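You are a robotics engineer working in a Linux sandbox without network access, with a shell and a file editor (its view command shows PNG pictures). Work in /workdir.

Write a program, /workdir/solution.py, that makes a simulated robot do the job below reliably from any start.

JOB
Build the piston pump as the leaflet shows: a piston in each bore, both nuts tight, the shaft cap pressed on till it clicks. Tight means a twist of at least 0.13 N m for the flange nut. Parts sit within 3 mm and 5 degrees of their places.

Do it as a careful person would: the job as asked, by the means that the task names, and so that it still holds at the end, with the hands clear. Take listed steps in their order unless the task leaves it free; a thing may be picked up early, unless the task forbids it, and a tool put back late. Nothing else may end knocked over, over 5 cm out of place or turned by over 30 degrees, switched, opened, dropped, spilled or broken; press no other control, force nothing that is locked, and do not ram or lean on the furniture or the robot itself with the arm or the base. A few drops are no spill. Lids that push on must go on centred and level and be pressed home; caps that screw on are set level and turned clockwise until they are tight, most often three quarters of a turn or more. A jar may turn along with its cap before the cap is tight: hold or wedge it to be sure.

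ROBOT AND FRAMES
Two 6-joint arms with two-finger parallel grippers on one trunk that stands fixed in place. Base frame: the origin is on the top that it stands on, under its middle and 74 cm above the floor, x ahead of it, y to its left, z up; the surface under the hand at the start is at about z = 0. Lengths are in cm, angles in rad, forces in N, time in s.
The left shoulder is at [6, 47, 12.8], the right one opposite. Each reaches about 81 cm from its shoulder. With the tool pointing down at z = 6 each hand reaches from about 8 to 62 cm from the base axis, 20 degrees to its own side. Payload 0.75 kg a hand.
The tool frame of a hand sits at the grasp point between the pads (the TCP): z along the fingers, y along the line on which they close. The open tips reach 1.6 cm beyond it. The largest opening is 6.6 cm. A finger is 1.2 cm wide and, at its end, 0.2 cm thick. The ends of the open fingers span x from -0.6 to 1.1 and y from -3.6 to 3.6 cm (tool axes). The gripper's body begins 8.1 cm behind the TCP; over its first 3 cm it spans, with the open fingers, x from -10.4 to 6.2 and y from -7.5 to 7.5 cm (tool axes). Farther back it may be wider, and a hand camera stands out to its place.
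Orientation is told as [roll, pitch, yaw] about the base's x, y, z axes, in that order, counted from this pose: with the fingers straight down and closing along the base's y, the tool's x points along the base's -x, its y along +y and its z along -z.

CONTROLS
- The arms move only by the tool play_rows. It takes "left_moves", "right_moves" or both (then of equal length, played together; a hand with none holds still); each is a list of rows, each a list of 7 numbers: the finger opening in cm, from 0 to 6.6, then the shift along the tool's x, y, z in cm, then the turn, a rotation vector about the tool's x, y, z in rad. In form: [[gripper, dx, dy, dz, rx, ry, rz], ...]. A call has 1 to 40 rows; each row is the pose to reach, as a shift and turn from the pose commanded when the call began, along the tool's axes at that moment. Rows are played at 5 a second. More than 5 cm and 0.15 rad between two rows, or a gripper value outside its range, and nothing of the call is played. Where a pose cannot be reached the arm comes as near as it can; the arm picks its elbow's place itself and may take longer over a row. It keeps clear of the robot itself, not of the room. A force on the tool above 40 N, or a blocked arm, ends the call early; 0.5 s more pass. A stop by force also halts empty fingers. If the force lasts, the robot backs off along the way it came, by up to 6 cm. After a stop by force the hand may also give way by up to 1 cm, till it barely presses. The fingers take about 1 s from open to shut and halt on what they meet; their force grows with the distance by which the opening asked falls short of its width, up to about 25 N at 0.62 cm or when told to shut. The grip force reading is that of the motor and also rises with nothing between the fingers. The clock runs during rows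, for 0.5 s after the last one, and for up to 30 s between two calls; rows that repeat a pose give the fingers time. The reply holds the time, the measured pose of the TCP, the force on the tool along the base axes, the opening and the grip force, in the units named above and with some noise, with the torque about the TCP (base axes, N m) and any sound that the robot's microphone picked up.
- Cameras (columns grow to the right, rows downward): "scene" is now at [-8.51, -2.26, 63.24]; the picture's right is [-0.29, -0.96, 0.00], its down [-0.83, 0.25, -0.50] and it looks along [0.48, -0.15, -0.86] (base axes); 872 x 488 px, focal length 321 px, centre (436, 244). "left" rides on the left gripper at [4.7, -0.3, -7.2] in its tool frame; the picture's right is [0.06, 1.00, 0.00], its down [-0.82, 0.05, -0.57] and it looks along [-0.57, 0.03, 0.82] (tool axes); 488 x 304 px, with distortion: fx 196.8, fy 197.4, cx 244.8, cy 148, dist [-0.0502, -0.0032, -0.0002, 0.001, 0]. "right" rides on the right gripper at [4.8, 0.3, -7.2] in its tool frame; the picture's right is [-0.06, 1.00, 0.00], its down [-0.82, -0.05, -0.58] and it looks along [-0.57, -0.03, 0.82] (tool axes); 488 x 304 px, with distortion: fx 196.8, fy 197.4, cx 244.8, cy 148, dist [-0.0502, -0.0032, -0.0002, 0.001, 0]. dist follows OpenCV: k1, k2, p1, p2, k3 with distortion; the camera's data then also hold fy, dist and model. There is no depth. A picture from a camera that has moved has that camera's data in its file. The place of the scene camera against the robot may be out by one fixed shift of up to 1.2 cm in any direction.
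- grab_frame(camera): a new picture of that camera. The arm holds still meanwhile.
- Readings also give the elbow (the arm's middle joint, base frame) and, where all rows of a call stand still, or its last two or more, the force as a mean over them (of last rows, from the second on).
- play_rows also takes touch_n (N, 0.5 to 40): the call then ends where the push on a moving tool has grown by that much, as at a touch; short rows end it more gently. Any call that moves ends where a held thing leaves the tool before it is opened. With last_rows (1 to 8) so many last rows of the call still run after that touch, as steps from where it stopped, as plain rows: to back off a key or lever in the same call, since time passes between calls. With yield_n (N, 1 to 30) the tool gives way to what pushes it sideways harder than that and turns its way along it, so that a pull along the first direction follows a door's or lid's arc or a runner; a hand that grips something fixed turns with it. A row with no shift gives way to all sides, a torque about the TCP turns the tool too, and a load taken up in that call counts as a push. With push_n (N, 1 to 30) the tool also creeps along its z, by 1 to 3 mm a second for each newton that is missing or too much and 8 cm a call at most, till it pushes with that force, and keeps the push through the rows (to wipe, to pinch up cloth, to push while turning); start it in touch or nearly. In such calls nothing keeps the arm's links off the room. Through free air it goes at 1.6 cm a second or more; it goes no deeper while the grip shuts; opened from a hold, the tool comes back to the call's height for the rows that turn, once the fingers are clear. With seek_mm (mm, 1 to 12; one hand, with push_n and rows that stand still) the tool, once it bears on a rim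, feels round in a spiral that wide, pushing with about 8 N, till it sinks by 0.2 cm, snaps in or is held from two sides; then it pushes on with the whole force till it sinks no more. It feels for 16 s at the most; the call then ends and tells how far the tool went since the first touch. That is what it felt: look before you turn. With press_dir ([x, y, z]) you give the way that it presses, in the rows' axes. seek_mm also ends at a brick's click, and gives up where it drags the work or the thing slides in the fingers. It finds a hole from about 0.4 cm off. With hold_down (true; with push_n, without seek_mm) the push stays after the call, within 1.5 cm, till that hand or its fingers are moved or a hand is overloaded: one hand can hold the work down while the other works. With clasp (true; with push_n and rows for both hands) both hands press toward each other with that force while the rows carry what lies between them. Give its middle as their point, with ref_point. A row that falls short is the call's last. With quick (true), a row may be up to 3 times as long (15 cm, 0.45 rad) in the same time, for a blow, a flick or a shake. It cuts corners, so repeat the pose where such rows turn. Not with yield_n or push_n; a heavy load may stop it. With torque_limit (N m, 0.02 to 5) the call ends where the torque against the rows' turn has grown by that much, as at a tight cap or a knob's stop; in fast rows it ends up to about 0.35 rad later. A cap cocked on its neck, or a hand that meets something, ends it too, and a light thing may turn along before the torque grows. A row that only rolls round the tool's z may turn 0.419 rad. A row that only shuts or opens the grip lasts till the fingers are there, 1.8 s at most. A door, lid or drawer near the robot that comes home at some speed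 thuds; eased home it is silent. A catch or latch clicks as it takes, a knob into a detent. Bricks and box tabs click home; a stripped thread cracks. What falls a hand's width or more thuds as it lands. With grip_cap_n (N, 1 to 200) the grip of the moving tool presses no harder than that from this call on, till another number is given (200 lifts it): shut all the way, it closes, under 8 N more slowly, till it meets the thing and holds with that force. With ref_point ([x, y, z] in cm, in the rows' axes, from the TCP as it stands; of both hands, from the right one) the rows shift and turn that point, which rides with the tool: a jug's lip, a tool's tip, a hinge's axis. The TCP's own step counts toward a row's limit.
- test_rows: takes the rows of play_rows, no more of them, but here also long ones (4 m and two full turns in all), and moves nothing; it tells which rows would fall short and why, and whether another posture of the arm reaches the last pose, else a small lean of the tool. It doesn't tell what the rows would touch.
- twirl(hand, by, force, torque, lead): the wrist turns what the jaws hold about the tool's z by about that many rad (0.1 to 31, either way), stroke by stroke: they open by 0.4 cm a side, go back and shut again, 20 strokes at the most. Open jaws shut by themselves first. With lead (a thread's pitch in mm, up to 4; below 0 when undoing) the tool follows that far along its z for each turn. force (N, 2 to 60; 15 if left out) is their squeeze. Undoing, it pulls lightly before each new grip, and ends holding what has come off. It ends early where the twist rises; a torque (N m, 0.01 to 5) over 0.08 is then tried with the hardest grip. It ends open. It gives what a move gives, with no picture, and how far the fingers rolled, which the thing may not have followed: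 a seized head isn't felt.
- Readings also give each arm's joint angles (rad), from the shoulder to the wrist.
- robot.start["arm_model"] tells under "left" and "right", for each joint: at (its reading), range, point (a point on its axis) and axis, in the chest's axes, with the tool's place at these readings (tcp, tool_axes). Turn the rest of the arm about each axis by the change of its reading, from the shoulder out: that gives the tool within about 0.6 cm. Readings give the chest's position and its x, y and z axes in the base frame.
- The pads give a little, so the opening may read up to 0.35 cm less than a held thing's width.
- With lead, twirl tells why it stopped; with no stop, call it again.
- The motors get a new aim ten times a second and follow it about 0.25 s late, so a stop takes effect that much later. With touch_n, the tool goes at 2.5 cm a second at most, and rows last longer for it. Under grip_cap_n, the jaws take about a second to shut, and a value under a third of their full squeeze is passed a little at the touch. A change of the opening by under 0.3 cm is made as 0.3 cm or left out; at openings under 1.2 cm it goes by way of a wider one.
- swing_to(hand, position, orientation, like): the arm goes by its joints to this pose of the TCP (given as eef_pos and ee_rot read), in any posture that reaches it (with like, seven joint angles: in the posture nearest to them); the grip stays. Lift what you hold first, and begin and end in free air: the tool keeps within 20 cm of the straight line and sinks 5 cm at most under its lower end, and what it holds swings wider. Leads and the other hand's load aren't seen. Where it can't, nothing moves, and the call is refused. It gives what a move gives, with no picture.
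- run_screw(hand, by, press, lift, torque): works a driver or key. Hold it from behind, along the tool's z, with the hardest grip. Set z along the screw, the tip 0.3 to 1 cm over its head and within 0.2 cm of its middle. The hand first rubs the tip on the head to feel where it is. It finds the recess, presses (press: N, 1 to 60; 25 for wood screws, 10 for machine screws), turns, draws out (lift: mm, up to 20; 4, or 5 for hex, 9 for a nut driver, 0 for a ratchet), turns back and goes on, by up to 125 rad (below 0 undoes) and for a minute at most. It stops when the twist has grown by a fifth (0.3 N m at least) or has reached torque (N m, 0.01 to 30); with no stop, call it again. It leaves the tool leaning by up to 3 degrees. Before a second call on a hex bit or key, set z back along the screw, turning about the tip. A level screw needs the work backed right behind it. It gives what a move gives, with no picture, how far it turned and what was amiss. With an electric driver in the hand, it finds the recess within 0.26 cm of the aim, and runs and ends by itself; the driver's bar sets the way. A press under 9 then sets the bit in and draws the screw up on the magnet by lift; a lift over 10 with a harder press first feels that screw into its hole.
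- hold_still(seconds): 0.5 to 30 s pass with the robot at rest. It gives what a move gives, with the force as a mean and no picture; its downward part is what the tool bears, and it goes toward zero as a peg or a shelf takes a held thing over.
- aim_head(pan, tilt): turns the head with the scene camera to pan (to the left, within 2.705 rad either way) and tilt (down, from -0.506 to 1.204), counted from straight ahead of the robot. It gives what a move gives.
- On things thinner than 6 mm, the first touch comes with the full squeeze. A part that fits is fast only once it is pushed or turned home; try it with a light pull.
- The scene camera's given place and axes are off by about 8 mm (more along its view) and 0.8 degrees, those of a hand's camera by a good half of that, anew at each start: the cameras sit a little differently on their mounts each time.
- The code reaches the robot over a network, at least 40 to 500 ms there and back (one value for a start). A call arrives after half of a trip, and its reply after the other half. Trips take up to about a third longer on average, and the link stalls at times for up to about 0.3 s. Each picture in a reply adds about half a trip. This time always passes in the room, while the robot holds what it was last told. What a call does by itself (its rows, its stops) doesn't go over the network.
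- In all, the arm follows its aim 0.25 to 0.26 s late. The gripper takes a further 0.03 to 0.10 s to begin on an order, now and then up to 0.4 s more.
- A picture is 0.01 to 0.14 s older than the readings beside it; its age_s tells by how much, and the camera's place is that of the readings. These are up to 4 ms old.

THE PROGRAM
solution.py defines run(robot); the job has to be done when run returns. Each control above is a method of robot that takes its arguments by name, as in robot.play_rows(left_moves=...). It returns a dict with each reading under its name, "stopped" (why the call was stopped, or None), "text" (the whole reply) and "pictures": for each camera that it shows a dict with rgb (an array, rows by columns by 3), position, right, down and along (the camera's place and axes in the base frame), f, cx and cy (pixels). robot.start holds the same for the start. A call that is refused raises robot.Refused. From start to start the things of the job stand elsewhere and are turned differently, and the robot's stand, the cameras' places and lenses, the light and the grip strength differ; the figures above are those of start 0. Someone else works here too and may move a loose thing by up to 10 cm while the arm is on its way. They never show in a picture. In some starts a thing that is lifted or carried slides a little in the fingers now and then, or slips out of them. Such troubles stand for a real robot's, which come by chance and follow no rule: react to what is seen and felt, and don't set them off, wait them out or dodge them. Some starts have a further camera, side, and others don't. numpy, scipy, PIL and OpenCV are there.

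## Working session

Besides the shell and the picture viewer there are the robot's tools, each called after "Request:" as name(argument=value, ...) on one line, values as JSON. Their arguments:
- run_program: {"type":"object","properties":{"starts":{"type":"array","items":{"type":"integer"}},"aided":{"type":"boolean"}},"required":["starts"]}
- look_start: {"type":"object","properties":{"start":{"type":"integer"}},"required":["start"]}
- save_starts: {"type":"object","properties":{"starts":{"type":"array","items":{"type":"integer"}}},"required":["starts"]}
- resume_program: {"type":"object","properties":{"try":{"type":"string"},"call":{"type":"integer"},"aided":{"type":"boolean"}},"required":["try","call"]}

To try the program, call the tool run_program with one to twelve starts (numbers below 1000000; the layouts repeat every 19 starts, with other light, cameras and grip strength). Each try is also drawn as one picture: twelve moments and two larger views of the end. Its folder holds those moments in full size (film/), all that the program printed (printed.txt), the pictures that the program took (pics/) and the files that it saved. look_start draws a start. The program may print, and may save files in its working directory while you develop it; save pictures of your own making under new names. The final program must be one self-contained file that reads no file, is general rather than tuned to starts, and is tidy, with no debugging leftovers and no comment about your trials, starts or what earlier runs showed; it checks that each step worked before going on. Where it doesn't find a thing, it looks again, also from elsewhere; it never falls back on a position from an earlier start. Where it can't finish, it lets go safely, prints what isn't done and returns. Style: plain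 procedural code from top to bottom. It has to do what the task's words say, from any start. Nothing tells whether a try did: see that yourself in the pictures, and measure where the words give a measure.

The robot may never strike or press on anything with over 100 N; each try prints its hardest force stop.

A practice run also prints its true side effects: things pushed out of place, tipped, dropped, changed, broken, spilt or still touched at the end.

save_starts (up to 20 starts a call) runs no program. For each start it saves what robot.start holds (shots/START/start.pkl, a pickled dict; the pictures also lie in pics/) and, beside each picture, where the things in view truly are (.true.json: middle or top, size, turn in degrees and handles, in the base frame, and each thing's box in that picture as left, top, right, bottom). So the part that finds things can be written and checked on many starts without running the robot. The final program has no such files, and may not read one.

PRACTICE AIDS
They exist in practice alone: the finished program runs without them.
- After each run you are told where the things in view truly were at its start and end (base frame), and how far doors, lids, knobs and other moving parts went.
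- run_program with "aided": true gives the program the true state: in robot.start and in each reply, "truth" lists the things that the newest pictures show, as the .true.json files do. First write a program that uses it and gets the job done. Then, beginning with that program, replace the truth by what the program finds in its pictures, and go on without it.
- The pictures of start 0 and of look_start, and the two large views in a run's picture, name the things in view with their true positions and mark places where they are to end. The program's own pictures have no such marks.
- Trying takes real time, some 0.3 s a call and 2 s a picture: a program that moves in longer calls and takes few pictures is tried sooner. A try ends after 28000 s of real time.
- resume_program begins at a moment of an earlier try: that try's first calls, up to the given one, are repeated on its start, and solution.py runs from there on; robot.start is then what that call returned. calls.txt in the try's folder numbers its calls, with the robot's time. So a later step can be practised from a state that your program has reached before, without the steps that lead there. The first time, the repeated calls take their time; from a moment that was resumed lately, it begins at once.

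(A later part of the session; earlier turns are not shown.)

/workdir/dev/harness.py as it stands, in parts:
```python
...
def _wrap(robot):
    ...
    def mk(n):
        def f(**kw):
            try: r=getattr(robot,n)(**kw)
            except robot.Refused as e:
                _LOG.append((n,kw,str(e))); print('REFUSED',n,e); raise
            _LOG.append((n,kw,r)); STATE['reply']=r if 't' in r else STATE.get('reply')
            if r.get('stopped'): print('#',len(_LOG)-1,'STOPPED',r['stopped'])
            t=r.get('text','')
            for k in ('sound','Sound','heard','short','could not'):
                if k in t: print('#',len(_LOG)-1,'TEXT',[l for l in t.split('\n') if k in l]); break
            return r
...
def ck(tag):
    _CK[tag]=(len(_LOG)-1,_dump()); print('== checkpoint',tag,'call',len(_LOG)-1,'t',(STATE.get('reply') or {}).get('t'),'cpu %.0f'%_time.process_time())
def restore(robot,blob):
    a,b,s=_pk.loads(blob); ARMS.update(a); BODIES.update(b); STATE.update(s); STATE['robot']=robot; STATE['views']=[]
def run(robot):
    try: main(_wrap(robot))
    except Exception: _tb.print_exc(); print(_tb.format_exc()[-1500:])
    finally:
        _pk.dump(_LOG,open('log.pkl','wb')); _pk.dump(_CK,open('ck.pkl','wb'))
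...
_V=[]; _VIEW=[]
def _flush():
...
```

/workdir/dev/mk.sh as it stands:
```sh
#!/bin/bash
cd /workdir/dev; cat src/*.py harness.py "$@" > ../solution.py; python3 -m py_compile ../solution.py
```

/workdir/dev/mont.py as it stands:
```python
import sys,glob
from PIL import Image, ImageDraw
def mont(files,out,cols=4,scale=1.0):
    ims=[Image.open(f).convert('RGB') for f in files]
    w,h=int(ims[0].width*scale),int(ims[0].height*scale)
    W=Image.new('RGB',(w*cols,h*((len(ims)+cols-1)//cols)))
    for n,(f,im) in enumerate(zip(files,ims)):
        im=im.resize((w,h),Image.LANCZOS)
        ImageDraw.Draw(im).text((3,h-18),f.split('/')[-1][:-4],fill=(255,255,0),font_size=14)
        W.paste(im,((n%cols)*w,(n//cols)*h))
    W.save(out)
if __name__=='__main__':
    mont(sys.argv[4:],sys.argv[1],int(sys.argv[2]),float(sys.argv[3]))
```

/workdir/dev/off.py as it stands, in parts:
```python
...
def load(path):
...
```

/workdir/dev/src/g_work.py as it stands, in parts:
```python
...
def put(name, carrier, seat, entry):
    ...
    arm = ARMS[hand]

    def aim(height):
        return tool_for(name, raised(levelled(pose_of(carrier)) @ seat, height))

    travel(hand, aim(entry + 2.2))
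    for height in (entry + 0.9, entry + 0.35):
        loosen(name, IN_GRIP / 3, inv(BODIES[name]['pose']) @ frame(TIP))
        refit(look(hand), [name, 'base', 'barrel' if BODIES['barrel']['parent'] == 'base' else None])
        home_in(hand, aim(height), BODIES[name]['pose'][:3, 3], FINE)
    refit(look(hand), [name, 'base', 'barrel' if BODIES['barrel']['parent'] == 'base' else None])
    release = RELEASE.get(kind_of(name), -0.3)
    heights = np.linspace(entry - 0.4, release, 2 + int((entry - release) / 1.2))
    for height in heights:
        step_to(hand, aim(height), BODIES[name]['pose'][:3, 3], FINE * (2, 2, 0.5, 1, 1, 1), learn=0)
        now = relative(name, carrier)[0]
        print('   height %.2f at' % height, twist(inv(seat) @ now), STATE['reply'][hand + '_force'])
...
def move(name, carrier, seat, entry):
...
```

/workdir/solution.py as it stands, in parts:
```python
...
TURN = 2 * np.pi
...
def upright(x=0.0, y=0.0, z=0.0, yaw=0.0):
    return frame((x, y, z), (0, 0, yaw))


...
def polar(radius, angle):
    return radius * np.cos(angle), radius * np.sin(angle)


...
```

Request:
run_program(starts=[0])

```text
start 0: the program ran to its end; ended at 239 s after 166 calls; force stops 0; side effects: none; picture: runs/008_start0/film.png
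truly, at the start (base frame, cm): valve plate middle [43.1, 32.2, 2.7], turned -99.0 degrees; cylinder barrel middle [9.4, -13.6, 2.5], turned -91.0 degrees; guide collar middle [19.4, -20.8, 1.9], turned -91.0 degrees; retainer plate middle [41.8, 23.8, 2.6], turned -99.0 degrees; piston middle [5.6, 26.7, 3.6], turned -106.0 degrees; piston middle [4.5, 22.9, 3.6], turned -106.0 degrees; piston middle [3.4, 19.0, 3.6], turned -106.0 degrees; piston middle [2.3, 15.2, 3.6], turned -106.0 degrees; piston middle [8.9, 23.7, 3.6], turned -106.0 degrees; piston middle [7.8, 19.9, 3.6], turned -106.0 degrees; piston middle [6.7, 16.0, 3.6], turned -106.0 degrees; drive shaft middle [19.2, -31.8, 6.6], turned -91.0 degrees; thrust plate middle [40.5, 15.4, 2.7], turned -99.0 degrees; shaft bearing middle [19.1, -26.3, 1.8], turned -91.0 degrees; pump housing middle [31.3, -31.8, 4.9], turned -99.0 degrees; flange nut middle [14.6, -20.7, 1.9], turned -91.0 degrees
truly, at the end (base frame, cm): valve plate middle [23.5, 0.0, 4.3], turned -88.0 degrees; cylinder barrel middle [23.5, 0.0, 7.1], turned -89.0 degrees; guide collar middle [23.5, 0.0, 9.3], turned -89.0 degrees; retainer plate middle [23.5, 0.0, 9.8], turned -141.0 degrees; piston middle [5.6, 26.7, 3.6], turned -106.0 degrees; piston middle [4.5, 22.9, 3.6], turned -106.0 degrees; piston middle [3.4, 19.0, 3.6], turned -106.0 degrees; piston middle [2.3, 15.2, 3.6], turned -106.0 degrees; piston middle [8.9, 23.7, 3.6], turned -106.0 degrees; piston middle [7.8, 19.9, 3.6], turned -106.0 degrees; piston middle [6.7, 16.0, 3.6], turned -106.0 degrees; drive shaft middle [19.2, -31.8, 6.6], turned -91.0 degrees; thrust plate middle [40.5, 15.4, 2.7], turned -99.0 degrees; shaft bearing middle [19.1, -26.3,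 1.8], turned -91.0 degrees; pump housing middle [31.3, -31.8, 4.9], turned -99.0 degrees; flange nut middle [14.6, -20.7, 1.9], turned -91.0 degrees
47
  look 149
    fit retainer     0.69/1.00 [ 0.029  0.056  0.155  0.016 -0.006  0.   ]
== checkpoint retainer taken call 149 t 217.3 cpu 11
  travel 150 miss [ 0.149  0.081  0.158 -0.007 -0.005  0.   ] lead [ -1 -11  -8   2  -3   5] [-1.6, 3.0, -1.0]
  look 151
    fit retainer     0.72/1.00 [-0.02  -0.022  0.03  -0.005  0.006  0.001]
    fit base         0.91/0.18 [-0.042 -0.01  -0.032  0.     0.002 -0.001]
    fit barrel       0.60/0.30 [-0.001  0.01   0.001 -0.004 -0.     0.001]
    step 152 [ 0.108  0.168 -1.191] -> [-0.057 -0.054  0.02  -0.02   0.007  0.005] dq [ -1   3  36  12 -33   4]
    step 153 [-0.057 -0.054  0.02 ] -> [-0.034 -0.105  0.099 -0.022  0.007 -0.002] dq [ 0 -1  4  0 -2 -7]
    step 154 [-0.034 -0.105  0.099] -> [-0.074 -0.042  0.133 -0.019  0.008 -0.007] dq [ 0  1  0  0 -3 -5]
    step 155 [-0.074 -0.042  0.133] -> [ 0.082 -0.07   0.131 -0.018  0.003 -0.001] dq [-1 -2  4 -5 -1  5]
    step 156 [ 0.082 -0.07   0.131] -> [ 0.002  0.11   0.283 -0.01   0.006  0.005] dq [  0   1   4   1 -14   6]
  look 157
    fit retainer     0.74/1.00 [-0.003 -0.007  0.013 -0.003  0.001 -0.002]
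    fit base         0.84/0.22 [-0.012  0.009 -0.018 -0.001  0.001 -0.   ]
    fit barrel       0.56/0.24 [-0.007 -0.003 -0.002 -0.001 -0.001  0.   ]
    step 158 [ 0.031  0.037 -0.308] -> [-0.071  0.006 -0.214 -0.017  0.008  0.007] dq [0 2 0 5 0 0]
    step 159 [-0.071  0.006 -0.214] -> [-0.024  0.033 -0.04  -0.02   0.004  0.002] dq [ 0  5 -2 -3  2 -4]
    step: none [-0.024  0.033 -0.04  -0.02   0.004  0.002]
  look 160
    fit retainer     0.73/1.00 [-0.001 -0.002  0.003 -0.     0.    -0.001]
    fit base         0.79/0.25 [-0.012  0.024  0.003 -0.     0.001 -0.   ]
    fit barrel       0.58/0.24 [ 0.004  0.004 -0.005 -0.002 -0.001 -0.   ]
    step 161 [-0.004  0.01  -0.762] -> [ 0.043 -0.035 -0.022 -0.021  0.002 -0.002] dq [  0   2  22  -1 -23  -2]
   height 0.10 at [ 0.019 -0.04   0.122 -0.018  0.016  0.002] [0.7, -1.8, 11.6]
    step 162 [ 0.043 -0.035 -0.422] -> [ 0.042 -0.019 -0.407 -0.016  0.002 -0.002] dq [ 0 -3  5 -1 -6  0]
   height -0.30 at [ 0.028 -0.028  0.107 -0.014  0.014  0.002] [1.0, -4.0, 15.6]
  look 163
  grip 164 6.6 -> width 6.6 force 0.1 dq [ 0  4  9  1 -5  1] [-0.4, 0.7, 1.9]
  look 166
    fit base         0.75/0.44 [-0.006 -0.017  0.03  -0.001  0.    -0.   ]
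    fit retainer     0.86/1.00 [ 0.026 -0.025  0.072  0.01  -0.001 -0.003]
   rests at [ 0.025 -0.021  0.049  0.01  -0.001 -0.003]
== checkpoint retainer call 166 t 238.6 cpu 12
```

```bash
cd /workdir/runs/008_start0; head -150 printed.txt | cut -c1-170; ls *.jpg
```

```text
== checkpoint survey call 30 t 53.3 cpu 7
MOVE valve plate left cost 1.69 tilt 0.00
  travel 31 miss [-0.037 -0.044 -0.074  0.001 -0.001 -0.009] lead [-5 -2  4  1 -6  4] [2.2, -1.5, 2.6]
  look 32
    fit plate rack   0.78/0.48 [-0.231  0.042  0.232  0.001 -0.003  0.003]
    fit valve plate  0.84/1.00 [-0.006 -0.001  0.011  0.002 -0.002 -0.   ]
    step 33 [ 0.002  0.207 -1.708] -> [ 0.014  0.19  -0.02  -0.009  0.005  0.003] dq [ -5  23  29  10 -57  -1]
  look 34
    fit left fingers 0.92/1.00 [ 0.001  0.002  0.002  0.001 -0.     0.001]
    fit plate rack   0.80/0.48 [-0.02   0.007  0.009 -0.002 -0.     0.001]
    fit valve plate  0.84/1.00 [-0.01  -0.005  0.017 -0.001 -0.001  0.   ]
    step 35 [-0.012  0.226 -0.249] -> [ 0.074 -0.003  0.048 -0.017  0.005  0.003] dq [ 0  4  5 10 -3 -6]
    step 36 [ 0.074 -0.003 -0.752] -> [ 0.068 -0.013  0.177 -0.012  0.02  -0.   ] dq [  0   6  27   2 -50  -5]
    step 37 [ 0.068 -0.013  0.177] -> [ 0.03  -0.003  0.084 -0.011  0.019 -0.   ] dq [ 0  0 -4 -1  5  1]
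    step: none [ 0.03  -0.003  0.084 -0.011  0.019 -0.   ]
  look 38
  grip 39 0 -> width 5.66 force 25.0 dq [-2  0 -6  2  8 -1] [-4.8, 2.1, -0.6]
  look 40
  look 42
    fit valve plate  0.78/1.00 [ 0.034  0.035  0.135  0.01  -0.001 -0.   ]
== checkpoint valve plate taken call 42 t 71.0 cpu 8
  travel 43 miss [ 0.027 -0.134  0.173 -0.007 -0.006  0.007] lead [ -5  -7 -15   3   1 -11] [-2.8, 8.7, -2.7]
  look 44
    fit valve plate  0.79/1.00 [-0.003 -0.     0.01   0.001  0.003  0.   ]
    fit base         0.66/0.55 [-0.178 -0.058 -0.11  -0.005 -0.001  0.001]
    step 45 [ 0.066  0.071 -1.237] -> [ 0.003  0.405 -0.266 -0.012 -0.001 -0.002] dq [ -1  22  -5  -1 -15  -8]
    step 46 [ 0.003  0.405 -0.266] -> [ 0.045  0.04   0.15  -0.034 -0.007 -0.002] dq [ 1  9  0  2 14  0]
    step 47 [0.045 0.04  0.15 ] -> [ 0.045  0.049  0.15  -0.034 -0.007 -0.002] dq [ 0  0 -1  0  0  0]
    step 48 [0.045 0.049 0.15 ] -> [ 0.043  0.056  0.16  -0.036 -0.005 -0.003] dq [-1  1 -2  2  2 -2]
    step 49 [0.043 0.056 0.16 ] -> [-0.018  0.042  0.164 -0.036  0.    -0.004] dq [-1 -1  1  6 -2 -3]
  look 50
    fit valve plate  0.80/1.00 [-0.006 -0.005  0.01  -0.003 -0.001 -0.   ]
    fit base         0.65/0.53 [ 0.018  0.049 -0.008 -0.002 -0.001  0.   ]
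    step 51 [ 0.028  0.038 -0.377] -> [ 0.054  0.041 -0.243 -0.037 -0.    -0.002] dq [-1  1  2  0 -3  0]
    step 52 [ 0.054  0.041 -0.243] -> [-0.041 -0.056  0.02  -0.046  0.002 -0.002] dq [ 0  7 -3  6  4 -1]
    step 53 [-0.041 -0.056  0.02 ] -> [-0.041 -0.056  0.01  -0.046  0.002 -0.002] dq [0 0 0 0 0 0]
    step 54 [-0.041 -0.056  0.01 ] -> [-0.041 -0.046 -0.02  -0.046  0.002 -0.002] dq [ 0  0 -1  0  1  0]
    step 55 [-0.041 -0.046 -0.02 ] -> [-0.015 -0.056 -0.047 -0.045  0.004 -0.002] dq [-1 -2  3  1 -2 -1]
  look 56
    fit valve plate  0.82/1.00 [-0.    -0.001  0.003 -0.001  0.     0.   ]
    fit base         0.68/0.52 [-0.025 -0.027  0.001 -0.001  0.001  0.   ]
    step 57 [-0.04  -0.032 -0.794] -> [-0.039  0.062  0.026 -0.004  0.015 -0.002] dq [ -1 -23  66   1 -86  -3]
   height 1.20 at [0.063 0.043 1.174 0.014 0.004 0.002] [4.0, -11.0, 1.9]
    step 58 [-0.039  0.062 -0.724] -> [-0.082  0.078 -0.132  0.008  0.015 -0.003] dq [  2  -1  22  -4 -32   1]
   height 0.45 at [ 0.079  0.086  0.582  0.014 -0.008  0.003] [4.3, -11.2, 0.9]
    step 59 [-0.082  0.078 -0.882] -> [-0.009  0.059 -0.473  0.008  0.012 -0.003] dq [  0   3   8  -3 -11   0]
   height -0.30 at [ 0.059  0.012  0.173  0.011 -0.008  0.003] [2.2, -1.5, 11.2]
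  look 60
  grip 61 6.6 -> width 6.6 force 0.0 dq [ 0 -1 -2  8  8 -1] [-1.0, 1.4, -0.6]
  look 63
    fit base         0.69/0.74 [-0.02   0.001 -0.002 -0.     0.001  0.001]
    fit valve plate  0.87/0.93 [ 0.067  0.097 -0.013  0.007 -0.003  0.   ]
   rests at [ 0.066  0.096 -0.01   0.006 -0.003  0.   ]
== checkpoint valve plate call 63 t 99.1 cpu 8
MOVE barrel right cost 0.02 tilt 0.00
  travel 64 miss [ 0.356  0.151 -0.384 -0.     0.013  0.003] lead [  9 -28   5  -3   4   7] [5.1, -0.2, 4.3]
  travel 65 miss [-0.052  0.096 -0.036  0.002 -0.004  0.004] lead [ 6 -1  0 -1 -4  3] [1.2, 0.6, 2.7]
  look 66
    fit barrel       0.67/1.00 [-0.015  0.063  0.104  0.001 -0.001 -0.002]
    step 67 [-0.056  0.13  -1.802] -> [ 0.037  0.002 -0.082  0.004 -0.003  0.001] dq [  4  31  26  -2 -57   4]
  look 68
    fit right fingers 0.89/1.00 [ 0.    -0.003 -0.    -0.001 -0.001 -0.001]
    fit barrel       0.71/1.00 [ 0.017  0.019  0.017  0.002 -0.002 -0.001]
    step 69 [ 0.06   0.018 -0.323] -> [ 0.189  0.111  0.043  0.011 -0.01  -0.001] dq [ 2  7  5  3 -7  0]
    step 70 [0.189 0.111 0.043] -> [-0.017  0.098  0.141  0.011 -0.001 -0.007] dq [ -1   2   1 -10  -4  -2]
    step 71 [-0.017  0.098 -2.959] -> [ 0.093  0.005  0.014 -0.002 -0.006 -0.003] dq [  -1   51   50    8 -114   -1]
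  look 72
  grip 73 0 -> width 5.75 force 24.9 dq [ 2 -1  3 -3 -4  3] [-0.6, -2.7, 3.3]
  look 74
  look 76
    fit barrel       0.67/1.00 [ 0.02   0.023 -0.021  0.003 -0.005 -0.001]
== checkpoint barrel taken call 76 t 122.9 cpu 9
  travel 77 miss [-0.176  0.13   0.721  0.015 -0.003 -0.001] lead [ -2 -16 -16   0  -6  -1] [-5.1, -9.5, -8.0]
  look 78
    fit barrel       0.63/1.00 [ 0.005  0.008 -0.006  0.002 -0.001  0.001]
    fit base         0.90/0.16 [ 0.052 -0.078 -0.108 -0.003 -0.003 -0.001]
    step 79 [-0.262  0.071 -0.677] -> [-0.058 -0.084  0.024  0.012 -0.011 -0.003] dq [ 0 14 -1 10 -6  0]
    step 80 [-0.058 -0.084  0.024] -> [-0.001  0.133  0.079  0.022 -0.013 -0.004] dq [ 0  1  1 -1  9 -1]
    step 81 [-0.001  0.133  0.079] -> [-0.001  0.037  0.16   0.02  -0.015  0.002] dq [ 0  3 -3  2 -1  5]
    step 82 [-0.001  0.037  0.16 ] -> [-0.042 -0.225  0.177  0.009 -0.013  0.006] dq [  0   0   0   2 -11   4]
    step 83 [-0.042 -0.225  0.177] -> [ 0.006 -0.12   0.155  0.013 -0.016 -0.003] dq [ 0  0  0  1  5 -9]
  look 84
    fit barrel       0.63/1.00 [ 0.008 -0.003 -0.004 -0.    -0.001 -0.001]
    fit base         0.88/0.17 [ 0.005  0.012 -0.021 -0.    -0.001 -0.001]
    step 85 [-0.027 -0.119 -0.368] -> [ 0.012  0.056  0.182  0.027 -0.019 -0.004] dq [ 1 11  1 -3  4  0]
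    step 86 [0.012 0.056 0.182] -> [-0.046  0.077  0.192  0.027 -0.017 -0.004] dq [ 0  0  1 -2 -1  0]
    step 87 [-0.046  0.077  0.192] -> [ 0.002  0.022  0.173  0.026 -0.019 -0.004] dq [ 0  1 -2  2  0  0]
    step 88 [0.002 0.022 0.173] -> [ 0.002  0.022  0.163  0.026 -0.019 -0.004] dq [0 0 0 0 0 0]
    step 89 [0.002 0.022 0.163] -> [ 0.002  0.022  0.143  0.026 -0.019 -0.004] dq [0 0 0 0 1 0]
  look 90
    fit barrel       0.61/1.00 [ 0.001 -0.001 -0.001 -0.    -0.    -0.   ]
    fit base         0.81/0.20 [-0.019  0.007  0.014 -0.    -0.    -0.   ]
    step 91 [-0.026  0.04  -0.595] -> [-0.022  0.01  -0.088  0.02  -0.015 -0.003] dq [  1  -1  19  -2 -24   1]
   height 0.60 at [ 0.023 -0.017  0.688 -0.016  0.019  0.003] [3.3, 7.5, -4.0]
    step 92 [-0.022  0.01  -0.538] -> [ 0.021 -0.019  0.067  0.013 -0.015 -0.003] dq [  0  -1  22   3 -28  -2]
   height 0.15 at [-0.014  0.021  0.083 -0.009  0.018  0.003] [2.6, 8.2, -0.2]
    step 93 [ 0.021 -0.019 -0.383] -> [ 0.026 -0.016 -0.35   0.006 -0.013 -0.001] dq [  0  -6  12   1 -13   1]
   height -0.30 at [-0.019  0.019  0.05  -0.003  0.015  0.001] [1.0, 5.8, 1.6]
  look 94
  grip 95 6.6 -> width 6.6 force 0.0 dq [  0  -2  11   2 -16  -3] [2.5, 7.1, -0.5]
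  look 97
    fit base         0.78/0.45 [ 0.007 -0.031  0.008 -0.002 -0.002 -0.   ]
    fit barrel       0.64/1.00 [ 0.024 -0.027  0.05   0.004 -0.002  0.007]
   rests at [ 0.025 -0.022  0.04   0.004 -0.003  0.007]
== checkpoint barrel call 97 t 147.9 cpu 9
MOVE collar right cost 1.91 tilt 0.00
  travel 98 miss [-0.165 -0.167 -0.538 -0.016  0.008 -0.003] lead [ -1 -29   2  -1  -5   7] [2.3, 5.1, -0.2]
  look 99
    fit shaft rack   0.66/0.47 [-0.086  0.053  0.054 -0.    -0.002  0.   ]
    fit collar       0.76/1.00 [-0.021  0.014 -0.01   0.001  0.004 -0.008]
    step 100 [-0.063  0.019 -2.36 ] -> [-0.019 -0.145 -0.394 -0.019 -0.001 -0.004] dq [ -2  44  27  10 -70  -1]
  look 101
    fit right fingers 0.91/1.00 [-0.001  0.     0.    -0.    -0.    -0.   ]
    fit shaft rack   0.63/0.46 [ 0.02   0.013  0.007 -0.    -0.002 -0.   ]
    fit collar       0.76/1.00 [-0.004  0.004  0.006  0.002 -0.    -0.   ]
    step 102 [-0.021 -0.111 -0.68 ] -> [ 0.013 -0.105 -0.256 -0.016 -0.002  0.001] dq [  1  11   4   0 -11   6]
    step 103 [ 0.013 -0.105 -0.256] -> [ 0.024 -0.072 -0.207 -0.014 -0.003  0.001] dq [0 1 0 0 0 0]
    step 104 [ 0.024 -0.072 -0.207] -> [ 0.048  0.054  0.039 -0.004 -0.007  0.001] dq [ 0  8  0 -2  2  1]
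    step 105 [ 0.048  0.054 -1.411] -> [ 0.007 -0.04  -0.085  0.012 -0.014  0.001] dq [  1  44   0  -1 -28   1]
    step 106 [ 0.007 -0.04  -0.085] -> [ 0.007  0.01   0.056  0.012 -0.014  0.   ] dq [-1  2  3  0 -5 -1]
  look 107
  grip 108 0 -> width 2.87 force 24.4 dq [ 0  0  0 -1  0  0] [-0.8, 0.3, 7.4]
  look 109
  look 111
    fit collar       0.74/0.97 [-0.02   0.02  -0.032  0.016  0.012 -0.001]
== checkpoint collar taken call 111 t 166.4 cpu 10
  travel 112 miss [ 0.057  0.09   0.403  0.009 -0.     0.001] lead [  3  -1 -25   2  10   0] [-3.8, -10.5, -2.7]
  look 113
    fit collar       0.70/0.97 [ 0.001 -0.006  0.009 -0.002  0.     0.   ]
    fit base         0.77/0.34 [ 0.062 -0.048 -0.028 -0.002 -0.002 -0.001]
    fit barrel       0.54/0.51 [ 0.036  0.02   0.006 -0.004  0.007 -0.002]
    step 114 [ 0.065  0.061 -0.906] -> [-0.007 -0.172  0.012  0.013 -0.001 -0.002] dq [ 0 21 -5  0 -8  0]
    step 115 [-0.007 -0.172  0.012] -> [-0.007 -0.192  0.022  0.013 -0.001 -0.002] dq [ 0  1 -1  0  0  0]
    step 116 [-0.007 -0.192  0.022] -> [-0.012  0.119  0.142  0.031 -0.001 -0.002] dq [ 0  3 -1 -6 14  1]
    step 117 [-0.012  0.119  0.142] -> [ 0.019  0.065  0.123  0.029 -0.001 -0.002] dq [ 1  0  0  1 -2  0]
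    step 118 [0.019 0.065 0.123] -> [ 0.02   0.022  0.084  0.026 -0.001 -0.002] dq [ 0  0 -1  1 -1  0]
  look 119
    fit collar       0.72/0.96 [ 0.001  0.002  0.002 -0.002  0.002 -0.   ]
    fit base         0.76/0.34 [-0.019 -0.041  0.014 -0.001  0.001 -0.   ]
    fit barrel       0.54/0.47 [-0.     0.008  0.003 -0.001  0.002 -0.001]
    step 120 [ 0.026  0.022 -0.46 ] -> [-0.019 -0.16   0.011  0.023 -0.005 -0.003] dq [  0   8   2   1 -12  -1]
    step 121 [-0.019 -0.16   0.011] -> [ 0.037 -0.033  0.216  0.032 -0.009 -0.003] dq [0 4 0 0 6 0]
    step 122 [ 0.037 -0.033  0.216] -> [-0.019  0.012  0.223  0.036 -0.006 -0.003] dq [ 0  1 -2 -4  3  0]
    step 123 [-0.019  0.012  0.223] -> [ 0.031  0.141  0.17   0.041 -0.007 -0.003] dq [ 0 -1  1 -1  5  1]
    step 124 [0.031 0.141 0.17 ] -> [ 0.066  0.054  0.113  0.037 -0.009 -0.003] dq [ 0  0 -2  3 -1  0]
  look 125
    fit collar       0.71/0.98 [ 0.001  0.     0.003  0.001 -0.     0.   ]
    fit base         0.76/0.35 [ 0.025  0.024  0.008  0.     0.    -0.   ]
    fit barrel       0.60/0.46 [ 0.004 -0.003  0.022 -0.     0.002 -0.001]
    step 126 [ 0.074  0.026 -0.617] -> [ 0.052  0.051  0.218  0.01   0.003 -0.003] dq [  1 -25  70  -2 -75   0]
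o029.jpg
o032.jpg
o034.jpg
o038.jpg
o040.jpg
o042.jpg
o044.jpg
o050.jpg
o056.jpg
o060.jpg
o063.jpg
o066.jpg
o068.jpg
o072.jpg
o074.jpg
o076.jpg
o078.jpg
o084.jpg
o090.jpg
o094.jpg
o097.jpg
o099.jpg
o101.jpg
o107.jpg
o109.jpg
o111.jpg
o113.jpg
o119.jpg
o125.jpg
o129.jpg
o132.jpg
o135.jpg
o137.jpg
o145.jpg
o147.jpg
o149.jpg
o151.jpg
o157.jpg
o160.jpg
o163.jpg
o166.jpg
```

```bash
cd /workdir/runs/008_start0; sed -n 150,200p printed.txt | cut -c1-170; python3 /workdir/dev/mont.py /tmp/m.png 2 0.9 o040.jpg o056.jpg o090.jpg o125.jpg o160.jpg o166.jpg
```

```text
    step 126 [ 0.074  0.026 -0.617] -> [ 0.052  0.051  0.218  0.01   0.003 -0.003] dq [  1 -25  70  -2 -75   0]
   height 0.60 at [ 0.053 -0.06   0.382  0.005 -0.009  0.003] [3.6, 11.5, 0.7]
    step 127 [ 0.052  0.051 -0.232] -> [ 0.061  0.048 -0.101  0.008  0.004 -0.002] dq [ 0 -1  6  0 -7  1]
   height 0.15 at [ 0.049 -0.069  0.251  0.006 -0.007  0.002] [2.9, 9.4, 0.0]
    step 128 [ 0.061  0.048 -0.551] -> [ 0.032  0.03  -0.229 -0.001  0.008 -0.002] dq [  0  -6  21  -1 -25   0]
   height -0.30 at [ 0.032 -0.04  -0.071  0.01   0.001  0.002] [3.0, 9.4, 2.9]
  look 129
  grip 130 4.0 -> width 3.97 force 0.0 dq [ 1 -2  5  1 -6  1] [3.1, 7.5, 0.5]
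  look 132
    fit base         0.80/0.41 [-0.013 -0.043 -0.013 -0.    -0.001  0.   ]
    fit collar       0.72/1.00 [ 0.011  0.011 -0.021  0.006  0.005 -0.002]
   rests at [ 0.008  0.012 -0.014  0.005  0.004 -0.002]
== checkpoint collar call 132 t 191.1 cpu 11
MOVE retainer left cost 0.01 tilt 0.00
  travel 133 miss [ 0.45   0.041 -0.466 -0.003  0.016 -0.003] lead [  1 -22  -1  -2   8   3] [4.6, 1.2, 4.2]
  travel 134 miss [ 0.194  0.005 -0.077 -0.002 -0.003 -0.002] lead [-2 -2  2 -3 -5 -2] [1.7, -1.0, 2.7]
  look 135
    fit plate rack   0.77/0.76 [-0.026  0.046  0.05   0.002  0.002  0.004]
    fit retainer     0.85/1.00 [-0.004 -0.017  0.027  0.005 -0.003 -0.003]
    step 136 [ 0.261  0.042 -1.829] -> [-0.006  0.053 -0.073 -0.013 -0.01  -0.   ] dq [ -1  39   5   8 -33  -3]
  look 137
    fit left fingers 0.94/1.00 [-0.001  0.     0.002  0.    -0.     0.   ]
    fit plate rack   0.75/0.71 [-0.01   0.039 -0.014  0.001 -0.     0.002]
    fit retainer     0.81/1.00 [-0.002 -0.008  0.013  0.002 -0.002  0.   ]
    step 138 [ 0.004  0.048 -0.333] -> [ 0.127 -0.     0.152 -0.013 -0.01  -0.   ] dq [ -1   3  14   1 -18  -2]
    step 139 [ 0.127 -0.     0.152] -> [ 0.091 -0.08   0.204 -0.016 -0.007  0.005] dq [ 0  0  2  5 -3  4]
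    step 140 [ 0.091 -0.08   0.204] -> [ 0.095 -0.11   0.197 -0.015 -0.004  0.003] dq [ 0 -2  4  2 -4 -3]
    step 141 [ 0.095 -0.11   0.197] -> [ 0.105 -0.078  0.167 -0.014 -0.004  0.003] dq [ 0  0 -1 -1  1  0]
    step 142 [ 0.105 -0.078  0.167] -> [-0.065  0.047  0.041 -0.008  0.006  0.003] dq [-1 -3  1  1 -9 -1]
    step 143 [-0.065  0.047 -0.859] -> [ 0.059 -0.027  0.093  0.002  0.021  0.011] dq [  0   0  37  -1 -55   8]
    step 144 [ 0.059 -0.027  0.093] -> [ 0.023 -0.045 -0.08   0.001  0.02   0.004] dq [ 1 -1 -5  0  8 -6]
    step: none [ 0.023 -0.045 -0.08   0.001  0.02   0.004]
  look 145
  grip 146 0 -> width 5.68 force 25.2 dq [ 0 -2 -4  0  4 -1] [-1.4, 1.0, 0.6]
  look 147
  look 149
    fit retainer     0.69/1.00 [ 0.029  0.056  0.155  0.016 -0.006  0.   ]
== checkpoint retainer taken call 149 t 217.3 cpu 11
  travel 150 miss [ 0.149  0.081  0.158 -0.007 -0.005  0.   ] lead [ -1 -11  -8   2  -3   5] [-1.6, 3.0, -1.0]
  look 151
    fit retainer     0.72/1.00 [-0.02  -0.022  0.03  -0.005  0.006  0.001]
    fit base         0.91/0.18 [-0.042 -0.01  -0.032  0.     0.002 -0.001]
    fit barrel       0.60/0.30 [-0.001  0.01   0.001 -0.004 -0.     0.001]
    step 152 [ 0.108  0.168 -1.191] -> [-0.057 -0.054  0.02  -0.02   0.007  0.005] dq [ -1   3  36  12 -33   4]
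    step 153 [-0.057 -0.054  0.02 ] -> [-0.034 -0.105  0.099 -0.022  0.007 -0.002] dq [ 0 -1  4  0 -2 -7]
    step 154 [-0.034 -0.105  0.099] -> [-0.074 -0.042  0.133 -0.019  0.008 -0.007] dq [ 0  1  0  0 -3 -5]
    step 155 [-0.074 -0.042  0.133] -> [ 0.082 -0.07   0.131 -0.018  0.003 -0.001] dq [-1 -2  4 -5 -1  5]
    step 156 [ 0.082 -0.07   0.131] -> [ 0.002  0.11   0.283 -0.01   0.006  0.005] dq [  0   1   4   1 -14   6]
  look 157
    fit retainer     0.74/1.00 [-0.003 -0.007  0.013 -0.003  0.001 -0.002]
    fit base         0.84/0.22 [-0.012  0.009 -0.018 -0.001  0.001 -0.   ]
```

View /tmp/m.png

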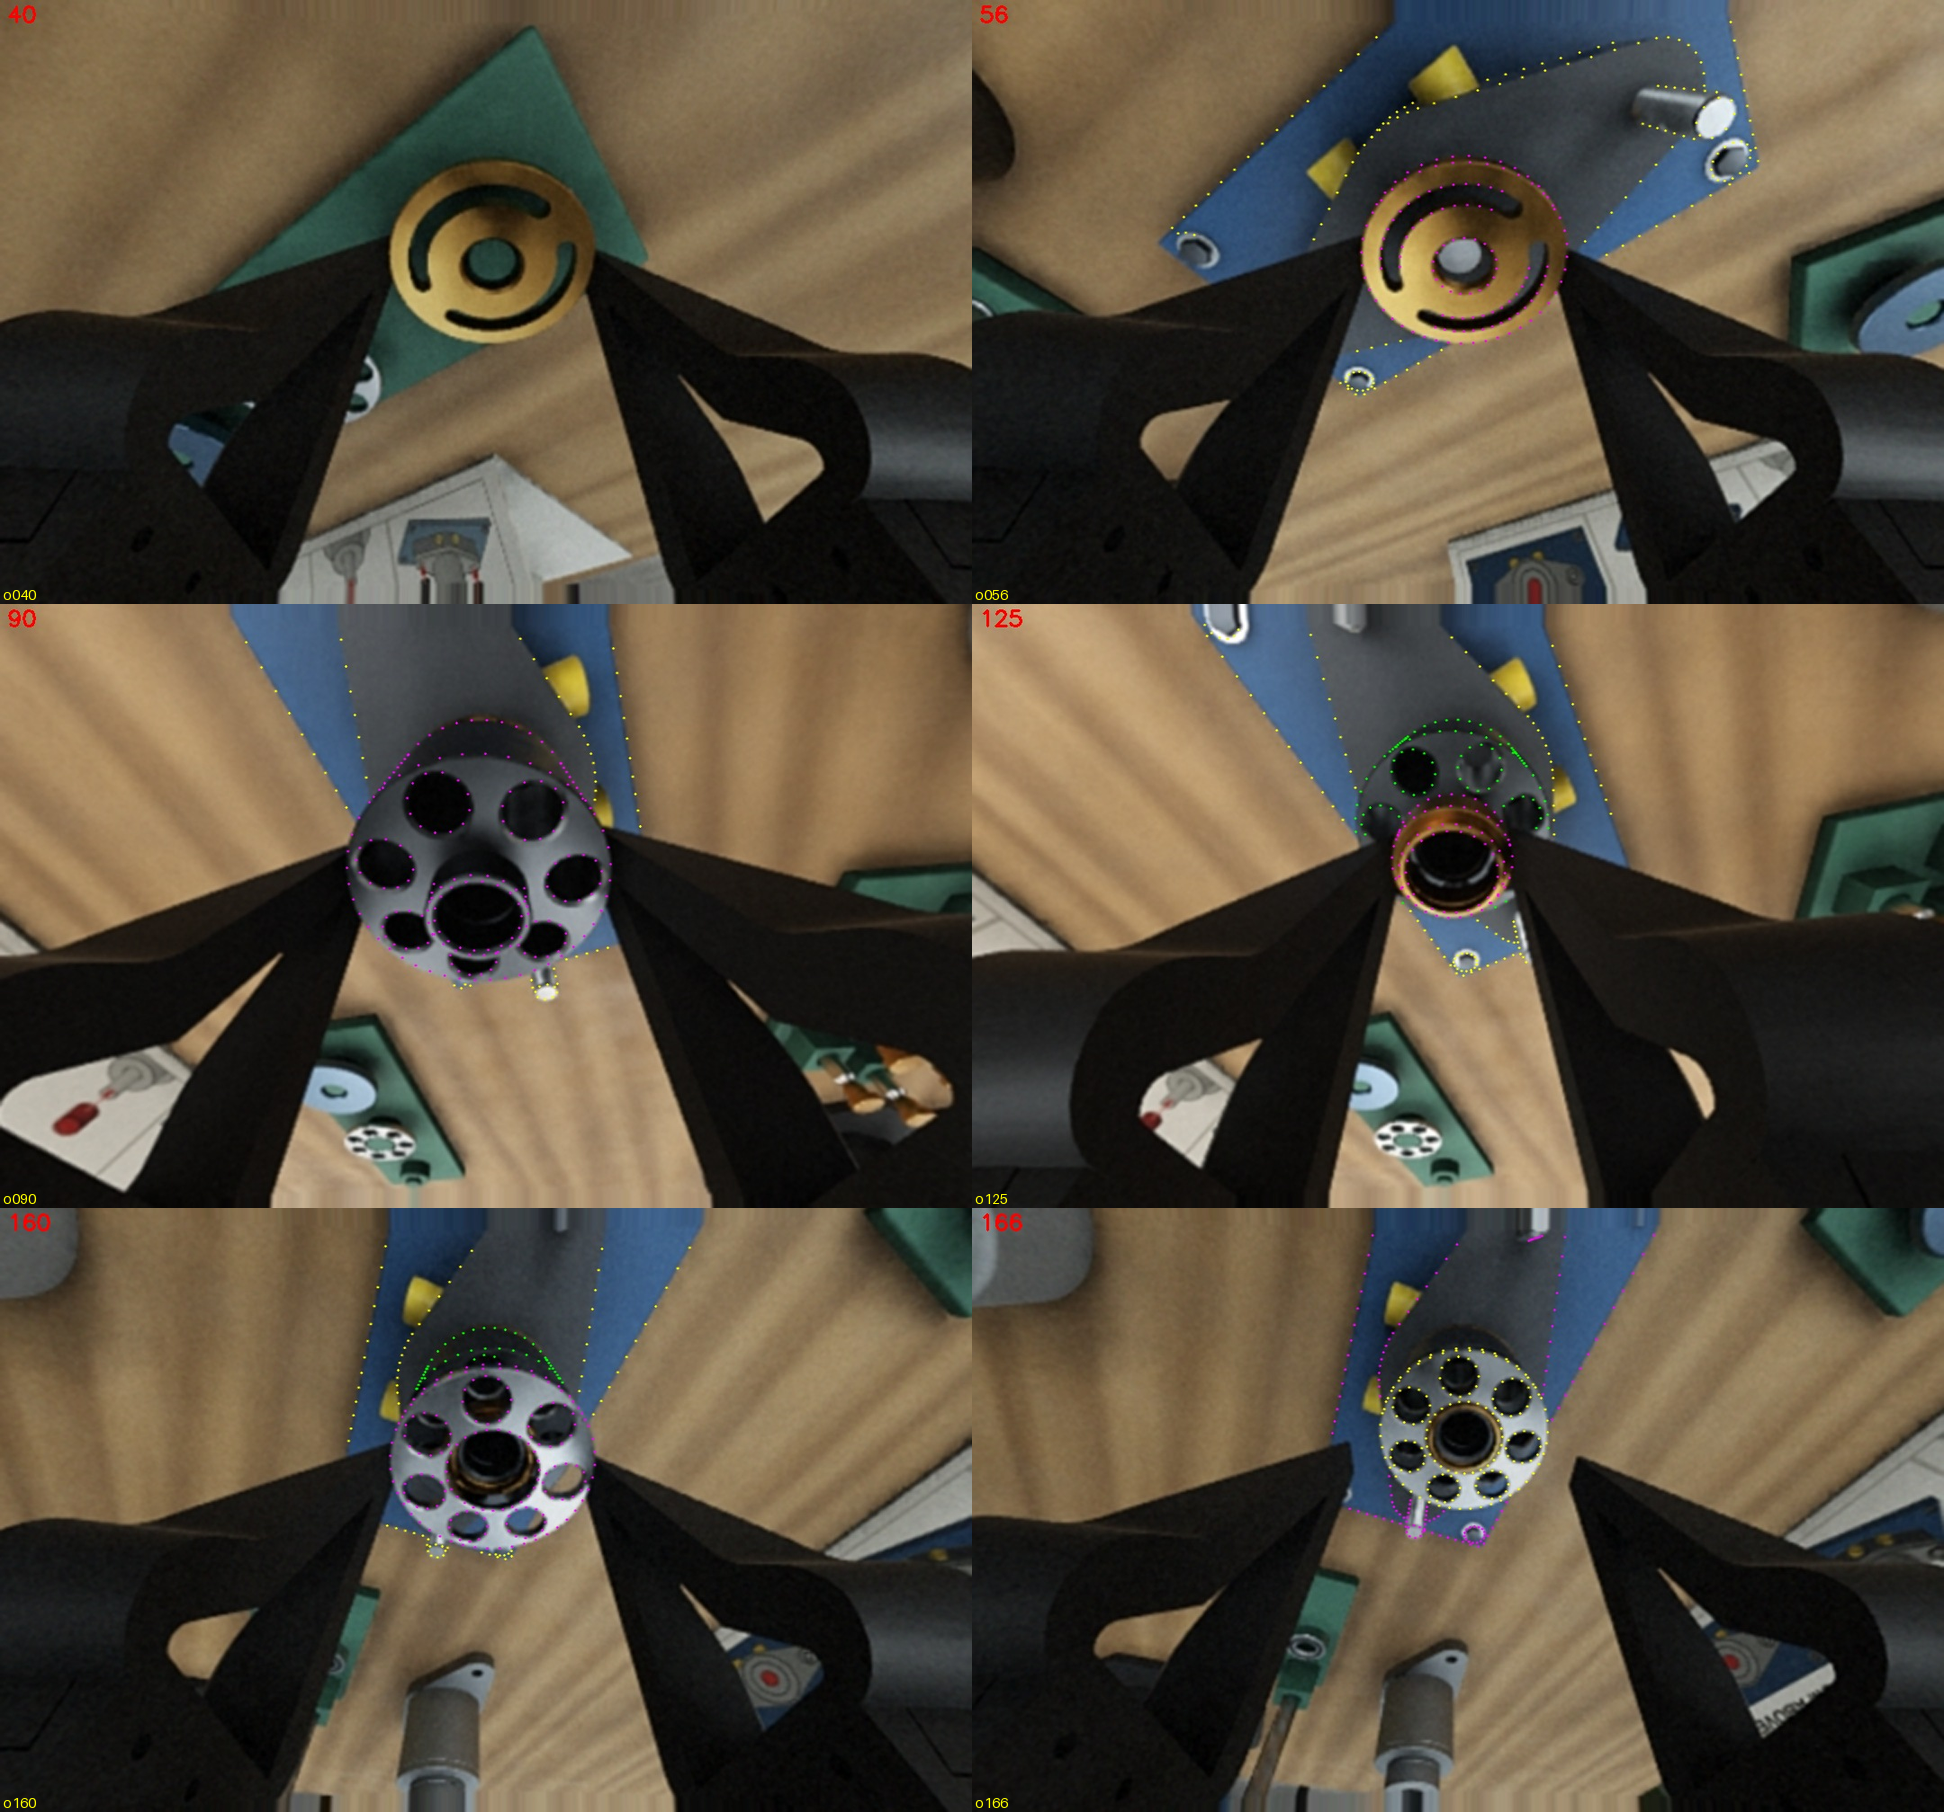

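```bash
cd /workdir/runs/008_start0; head -5 calls.txt | cut -c1-200; tail -3 calls.txt | cut -c1-200; cd /workdir/dev; cat > res.py <<'EOF'
# usage: res.py RUNDIR tag probe.py  -> builds solution.py with the checkpoint embedded
import sys,pickle,base64,zlib,subprocess,glob
d=glob.glob(f'/workdir/runs/{sys.argv[1]}*')[0]; C=pickle.load(open(d+'/ck.pkl','rb'))
if sys.argv[2] not in C: print({k:v[0] for k,v in C.items()}); sys.exit()
n,b=C[sys.argv[2]]
open('/tmp/blob.py','w').write(f"import base64,zlib\nBLOB=zlib.decompress(base64.b64decode({base64.b64encode(zlib.compress(b))!r}))\n_OFFSET[0]={n}\n")
subprocess.run(['/workdir/dev/mk.sh','/tmp/blob.py',sys.argv[3]]); print('try',d.split('/')[-1],'call',n)
EOF
python3 - <<'EOF'
s=open('harness.py').read()
s=s.replace("_LOG=[]\n","_LOG=[]; _OFFSET=[0]\ndef _N(): return len(_LOG)-1+_OFFSET[0]\n").replace("len(_LOG)-1,","_N(),")
open('harness.py','w').write(s)
EOF
grep -n "len(_LOG)" harness.py
cat > p3.py <<'EOF'
def main(robot):
    restore(robot,BLOB); _V.append(1)
    for k in range(7):
        if not move(f'piston {k+1}','barrel',upright(*polar(2.1,k*TURN/7),0.95),4.35): return _flush()
    move('shaft','barrel',upright(z=1.0),4.0)
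    _flush()
EOF
sed -i "s/\[name, 'base', 'barrel' if BODIES\['barrel'\]\['parent'\] == 'base' else None\]/[name, 'base'] + [n for n in ('retainer', 'barrel', 'shaft') if BODIES[n]['parent'] in ('base', 'barrel')]/" src/g_work.py; python3 res.py 008 retainer p3.py
```

```text
1 2.4 s play_rows
2 3.5 s swing_to
3 6.4 s play_rows
4 7.5 s swing_to
5 9.5 s play_rows
164 236.7 s play_rows
165 238.6 s play_rows
166 238.9 s grab_frame
5:def _N(): return len(_LOG)-1+_OFFSET[0]
48:        if _V: print('  look',len(_LOG)-1)
try 008_start0 call 166
```

```bash
cd /workdir/dev; sed -i "s/print('  look',len(_LOG)-1)/print('  look',_N())/" harness.py; python3 res.py 008 retainer p3.py
```

```text
try 008_start0 call 166
```

Request:
resume_program(try="008_start0", call=166)

```text
start 0: the program ran to its end; ended at 279 s after 29 calls; force stops 0; side effects: pump piston is still touched; picture: runs/009_start0/film.png
truly, at the start (base frame, cm): valve plate middle [43.1, 32.2, 2.7], turned -99.0 degrees; cylinder barrel middle [9.4, -13.6, 2.5], turned -91.0 degrees; guide collar middle [19.4, -20.8, 1.9], turned -91.0 degrees; retainer plate middle [41.8, 23.8, 2.6], turned -99.0 degrees; piston middle [5.6, 26.7, 3.6], turned -106.0 degrees; piston middle [4.5, 22.9, 3.6], turned -106.0 degrees; piston middle [3.4, 19.0, 3.6], turned -106.0 degrees; piston middle [2.3, 15.2, 3.6], turned -106.0 degrees; piston middle [8.9, 23.7, 3.6], turned -106.0 degrees; piston middle [7.8, 19.9, 3.6], turned -106.0 degrees; piston middle [6.7, 16.0, 3.6], turned -106.0 degrees; drive shaft middle [19.2, -31.8, 6.6], turned -91.0 degrees; thrust plate middle [40.5, 15.4, 2.7], turned -99.0 degrees; shaft bearing middle [19.1, -26.3, 1.8], turned -91.0 degrees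; pump housing middle [31.3, -31.8, 4.9], turned -99.0 degrees; flange nut middle [14.6, -20.7, 1.9], turned -91.0 degrees
truly, at the end (base frame, cm): valve plate middle [23.5, 0.0, 4.3], turned -88.0 degrees; cylinder barrel middle [23.5, 0.0, 7.1], turned -90.0 degrees; guide collar middle [23.4, 0.0, 9.3], turned -90.0 degrees; retainer plate middle [23.8, 0.1, 10.1], turned -138.0 degrees; piston middle [25.7, 0.6, 11.2], turned -81.0 degrees; piston middle [4.5, 22.9, 3.6], turned -106.0 degrees; piston middle [3.4, 19.0, 3.6], turned -106.0 degrees; piston middle [2.3, 15.2, 3.6], turned -106.0 degrees; piston middle [8.9, 23.7, 3.6], turned -106.0 degrees; piston middle [7.8, 19.9, 3.6], turned -106.0 degrees; piston middle [6.7, 16.0, 3.6], turned -106.0 degrees; drive shaft middle [19.2, -31.8, 6.6], turned -91.0 degrees; thrust plate middle [40.5, 15.4, 2.7], turned -99.0 degrees; shaft bearing middle [19.1, -26.3, 1.8], turned -91.0 degrees; pump housing middle [31.3, -31.8, 4.9], turned -99.0 degrees; flange nut middle [14.6, -20.7, 1.9], turned -91.0 degrees
 0.001 -0.002]
    fit retainer     0.88/0.87 [-0.023 -0.025  0.019  0.001 -0.004 -0.   ]
    fit barrel       0.53/0.15 [-0.002 -0.027  0.004  0.002 -0.002  0.   ]
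    step 180 [-0.122 -0.149 -0.811] -> [-0.072  0.199 -0.077 -0.011 -0.014  0.001] dq [  1  21 -11  -9  -3   1]
    step 181 [-0.072  0.199 -0.077] -> [ 0.063  0.127 -0.084 -0.015 -0.018 -0.   ] dq [-1  1 -2 -3  6 -2]
    step 182 [ 0.063  0.127 -0.084] -> [ 0.062  0.016 -0.06  -0.021 -0.017 -0.003] dq [ 0  1 -1  2  5 -3]
    step 183 [ 0.062  0.016 -0.06 ] -> [ 0.041 -0.174 -0.108 -0.029 -0.017 -0.003] dq [ 0  2 -4  4 10  0]
    step 184 [ 0.041 -0.174 -0.108] -> [-0.067  0.045 -0.077 -0.022 -0.013 -0.003] dq [ 0  2 -2  1 -8  0]
  look 185
    fit piston 1     0.61/0.85 [-0.05  -0.007 -0.034 -0.001  0.014 -0.   ]
    fit base         0.84/0.28 [-0.025 -0.029 -0.014  0.     0.001  0.   ]
    fit retainer     0.89/0.85 [-0.007  0.     0.018  0.001 -0.002  0.   ]
    fit barrel       0.68/0.08 [-0.003 -0.003 -0.002 -0.     0.    -0.   ]
    step 186 [-0.075 -0.013 -0.575] -> [-0.034 -0.1    0.878 -0.02  -0.01  -0.004] dq [  0 -27  94   0 -84  -1]
    step 187 [-0.034 -0.1    0.878] -> [ 0.085 -0.131  1.02  -0.017 -0.013 -0.004] dq [  0  -5  14  -4 -10   0]
    step 188 [ 0.085 -0.131  1.02 ] -> [ 0.017  0.003  0.662 -0.007 -0.01  -0.004] dq [ 1 -5 -4 -1 -1  1]
    step 189 [0.017 0.003 0.662] -> [ 0.053  0.071  0.42  -0.    -0.008  0.   ] dq [-1 -6  2 -1 -3  3]
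    step 190 [0.053 0.071 0.42 ] -> [-0.075 -0.205  0.18  -0.005 -0.005  0.005] dq [ 2 -6  2  5  6  7]
  look 191
    fit piston 1     0.73/0.85 [ 0.019  0.007 -0.015  0.001 -0.003  0.   ]
    fit base         0.83/0.28 [-0.012  0.006 -0.008  0.001  0.     0.   ]
    fit retainer     0.28/0.78 [-0.018  0.004  0.02  -0.001 -0.001  0.   ]
    fit barrel       0.48/0.15 [-0.019  0.002  0.001  0.001 -0.002 -0.   ]
    step 192 [-0.103 -0.202 -0.58 ] -> [-0.044 -0.117 -0.021  0.002 -0.008  0.005] dq [  0   1  18  -4 -20   2]
   height 3.95 at [-0.097  0.064  3.971 -0.009  0.002 -0.005] [4.3, -10.5, 1.9]
    step 193 [-0.044 -0.117 -0.834] -> [-0.034 -0.044 -0.383  0.009 -0.004  0.005] dq [ -1  -6  25   0 -27  -1]
   height 3.14 at [-0.028  0.043  3.52  -0.006 -0.006 -0.005] [4.9, -10.8, 3.9]
    step 194 [-0.034 -0.044 -1.196] -> [-0.152 -0.045 -0.793  0.026  0.005 -0.005] dq [  1 -18  44   2 -45  -8]
   height 2.32 at [-0.011  0.159  3.117  0.    -0.024  0.005] [3.9, -7.3, 7.6]
   STUCK
  look 195
== checkpoint piston 1 call 195 t 277.9 cpu 2
```

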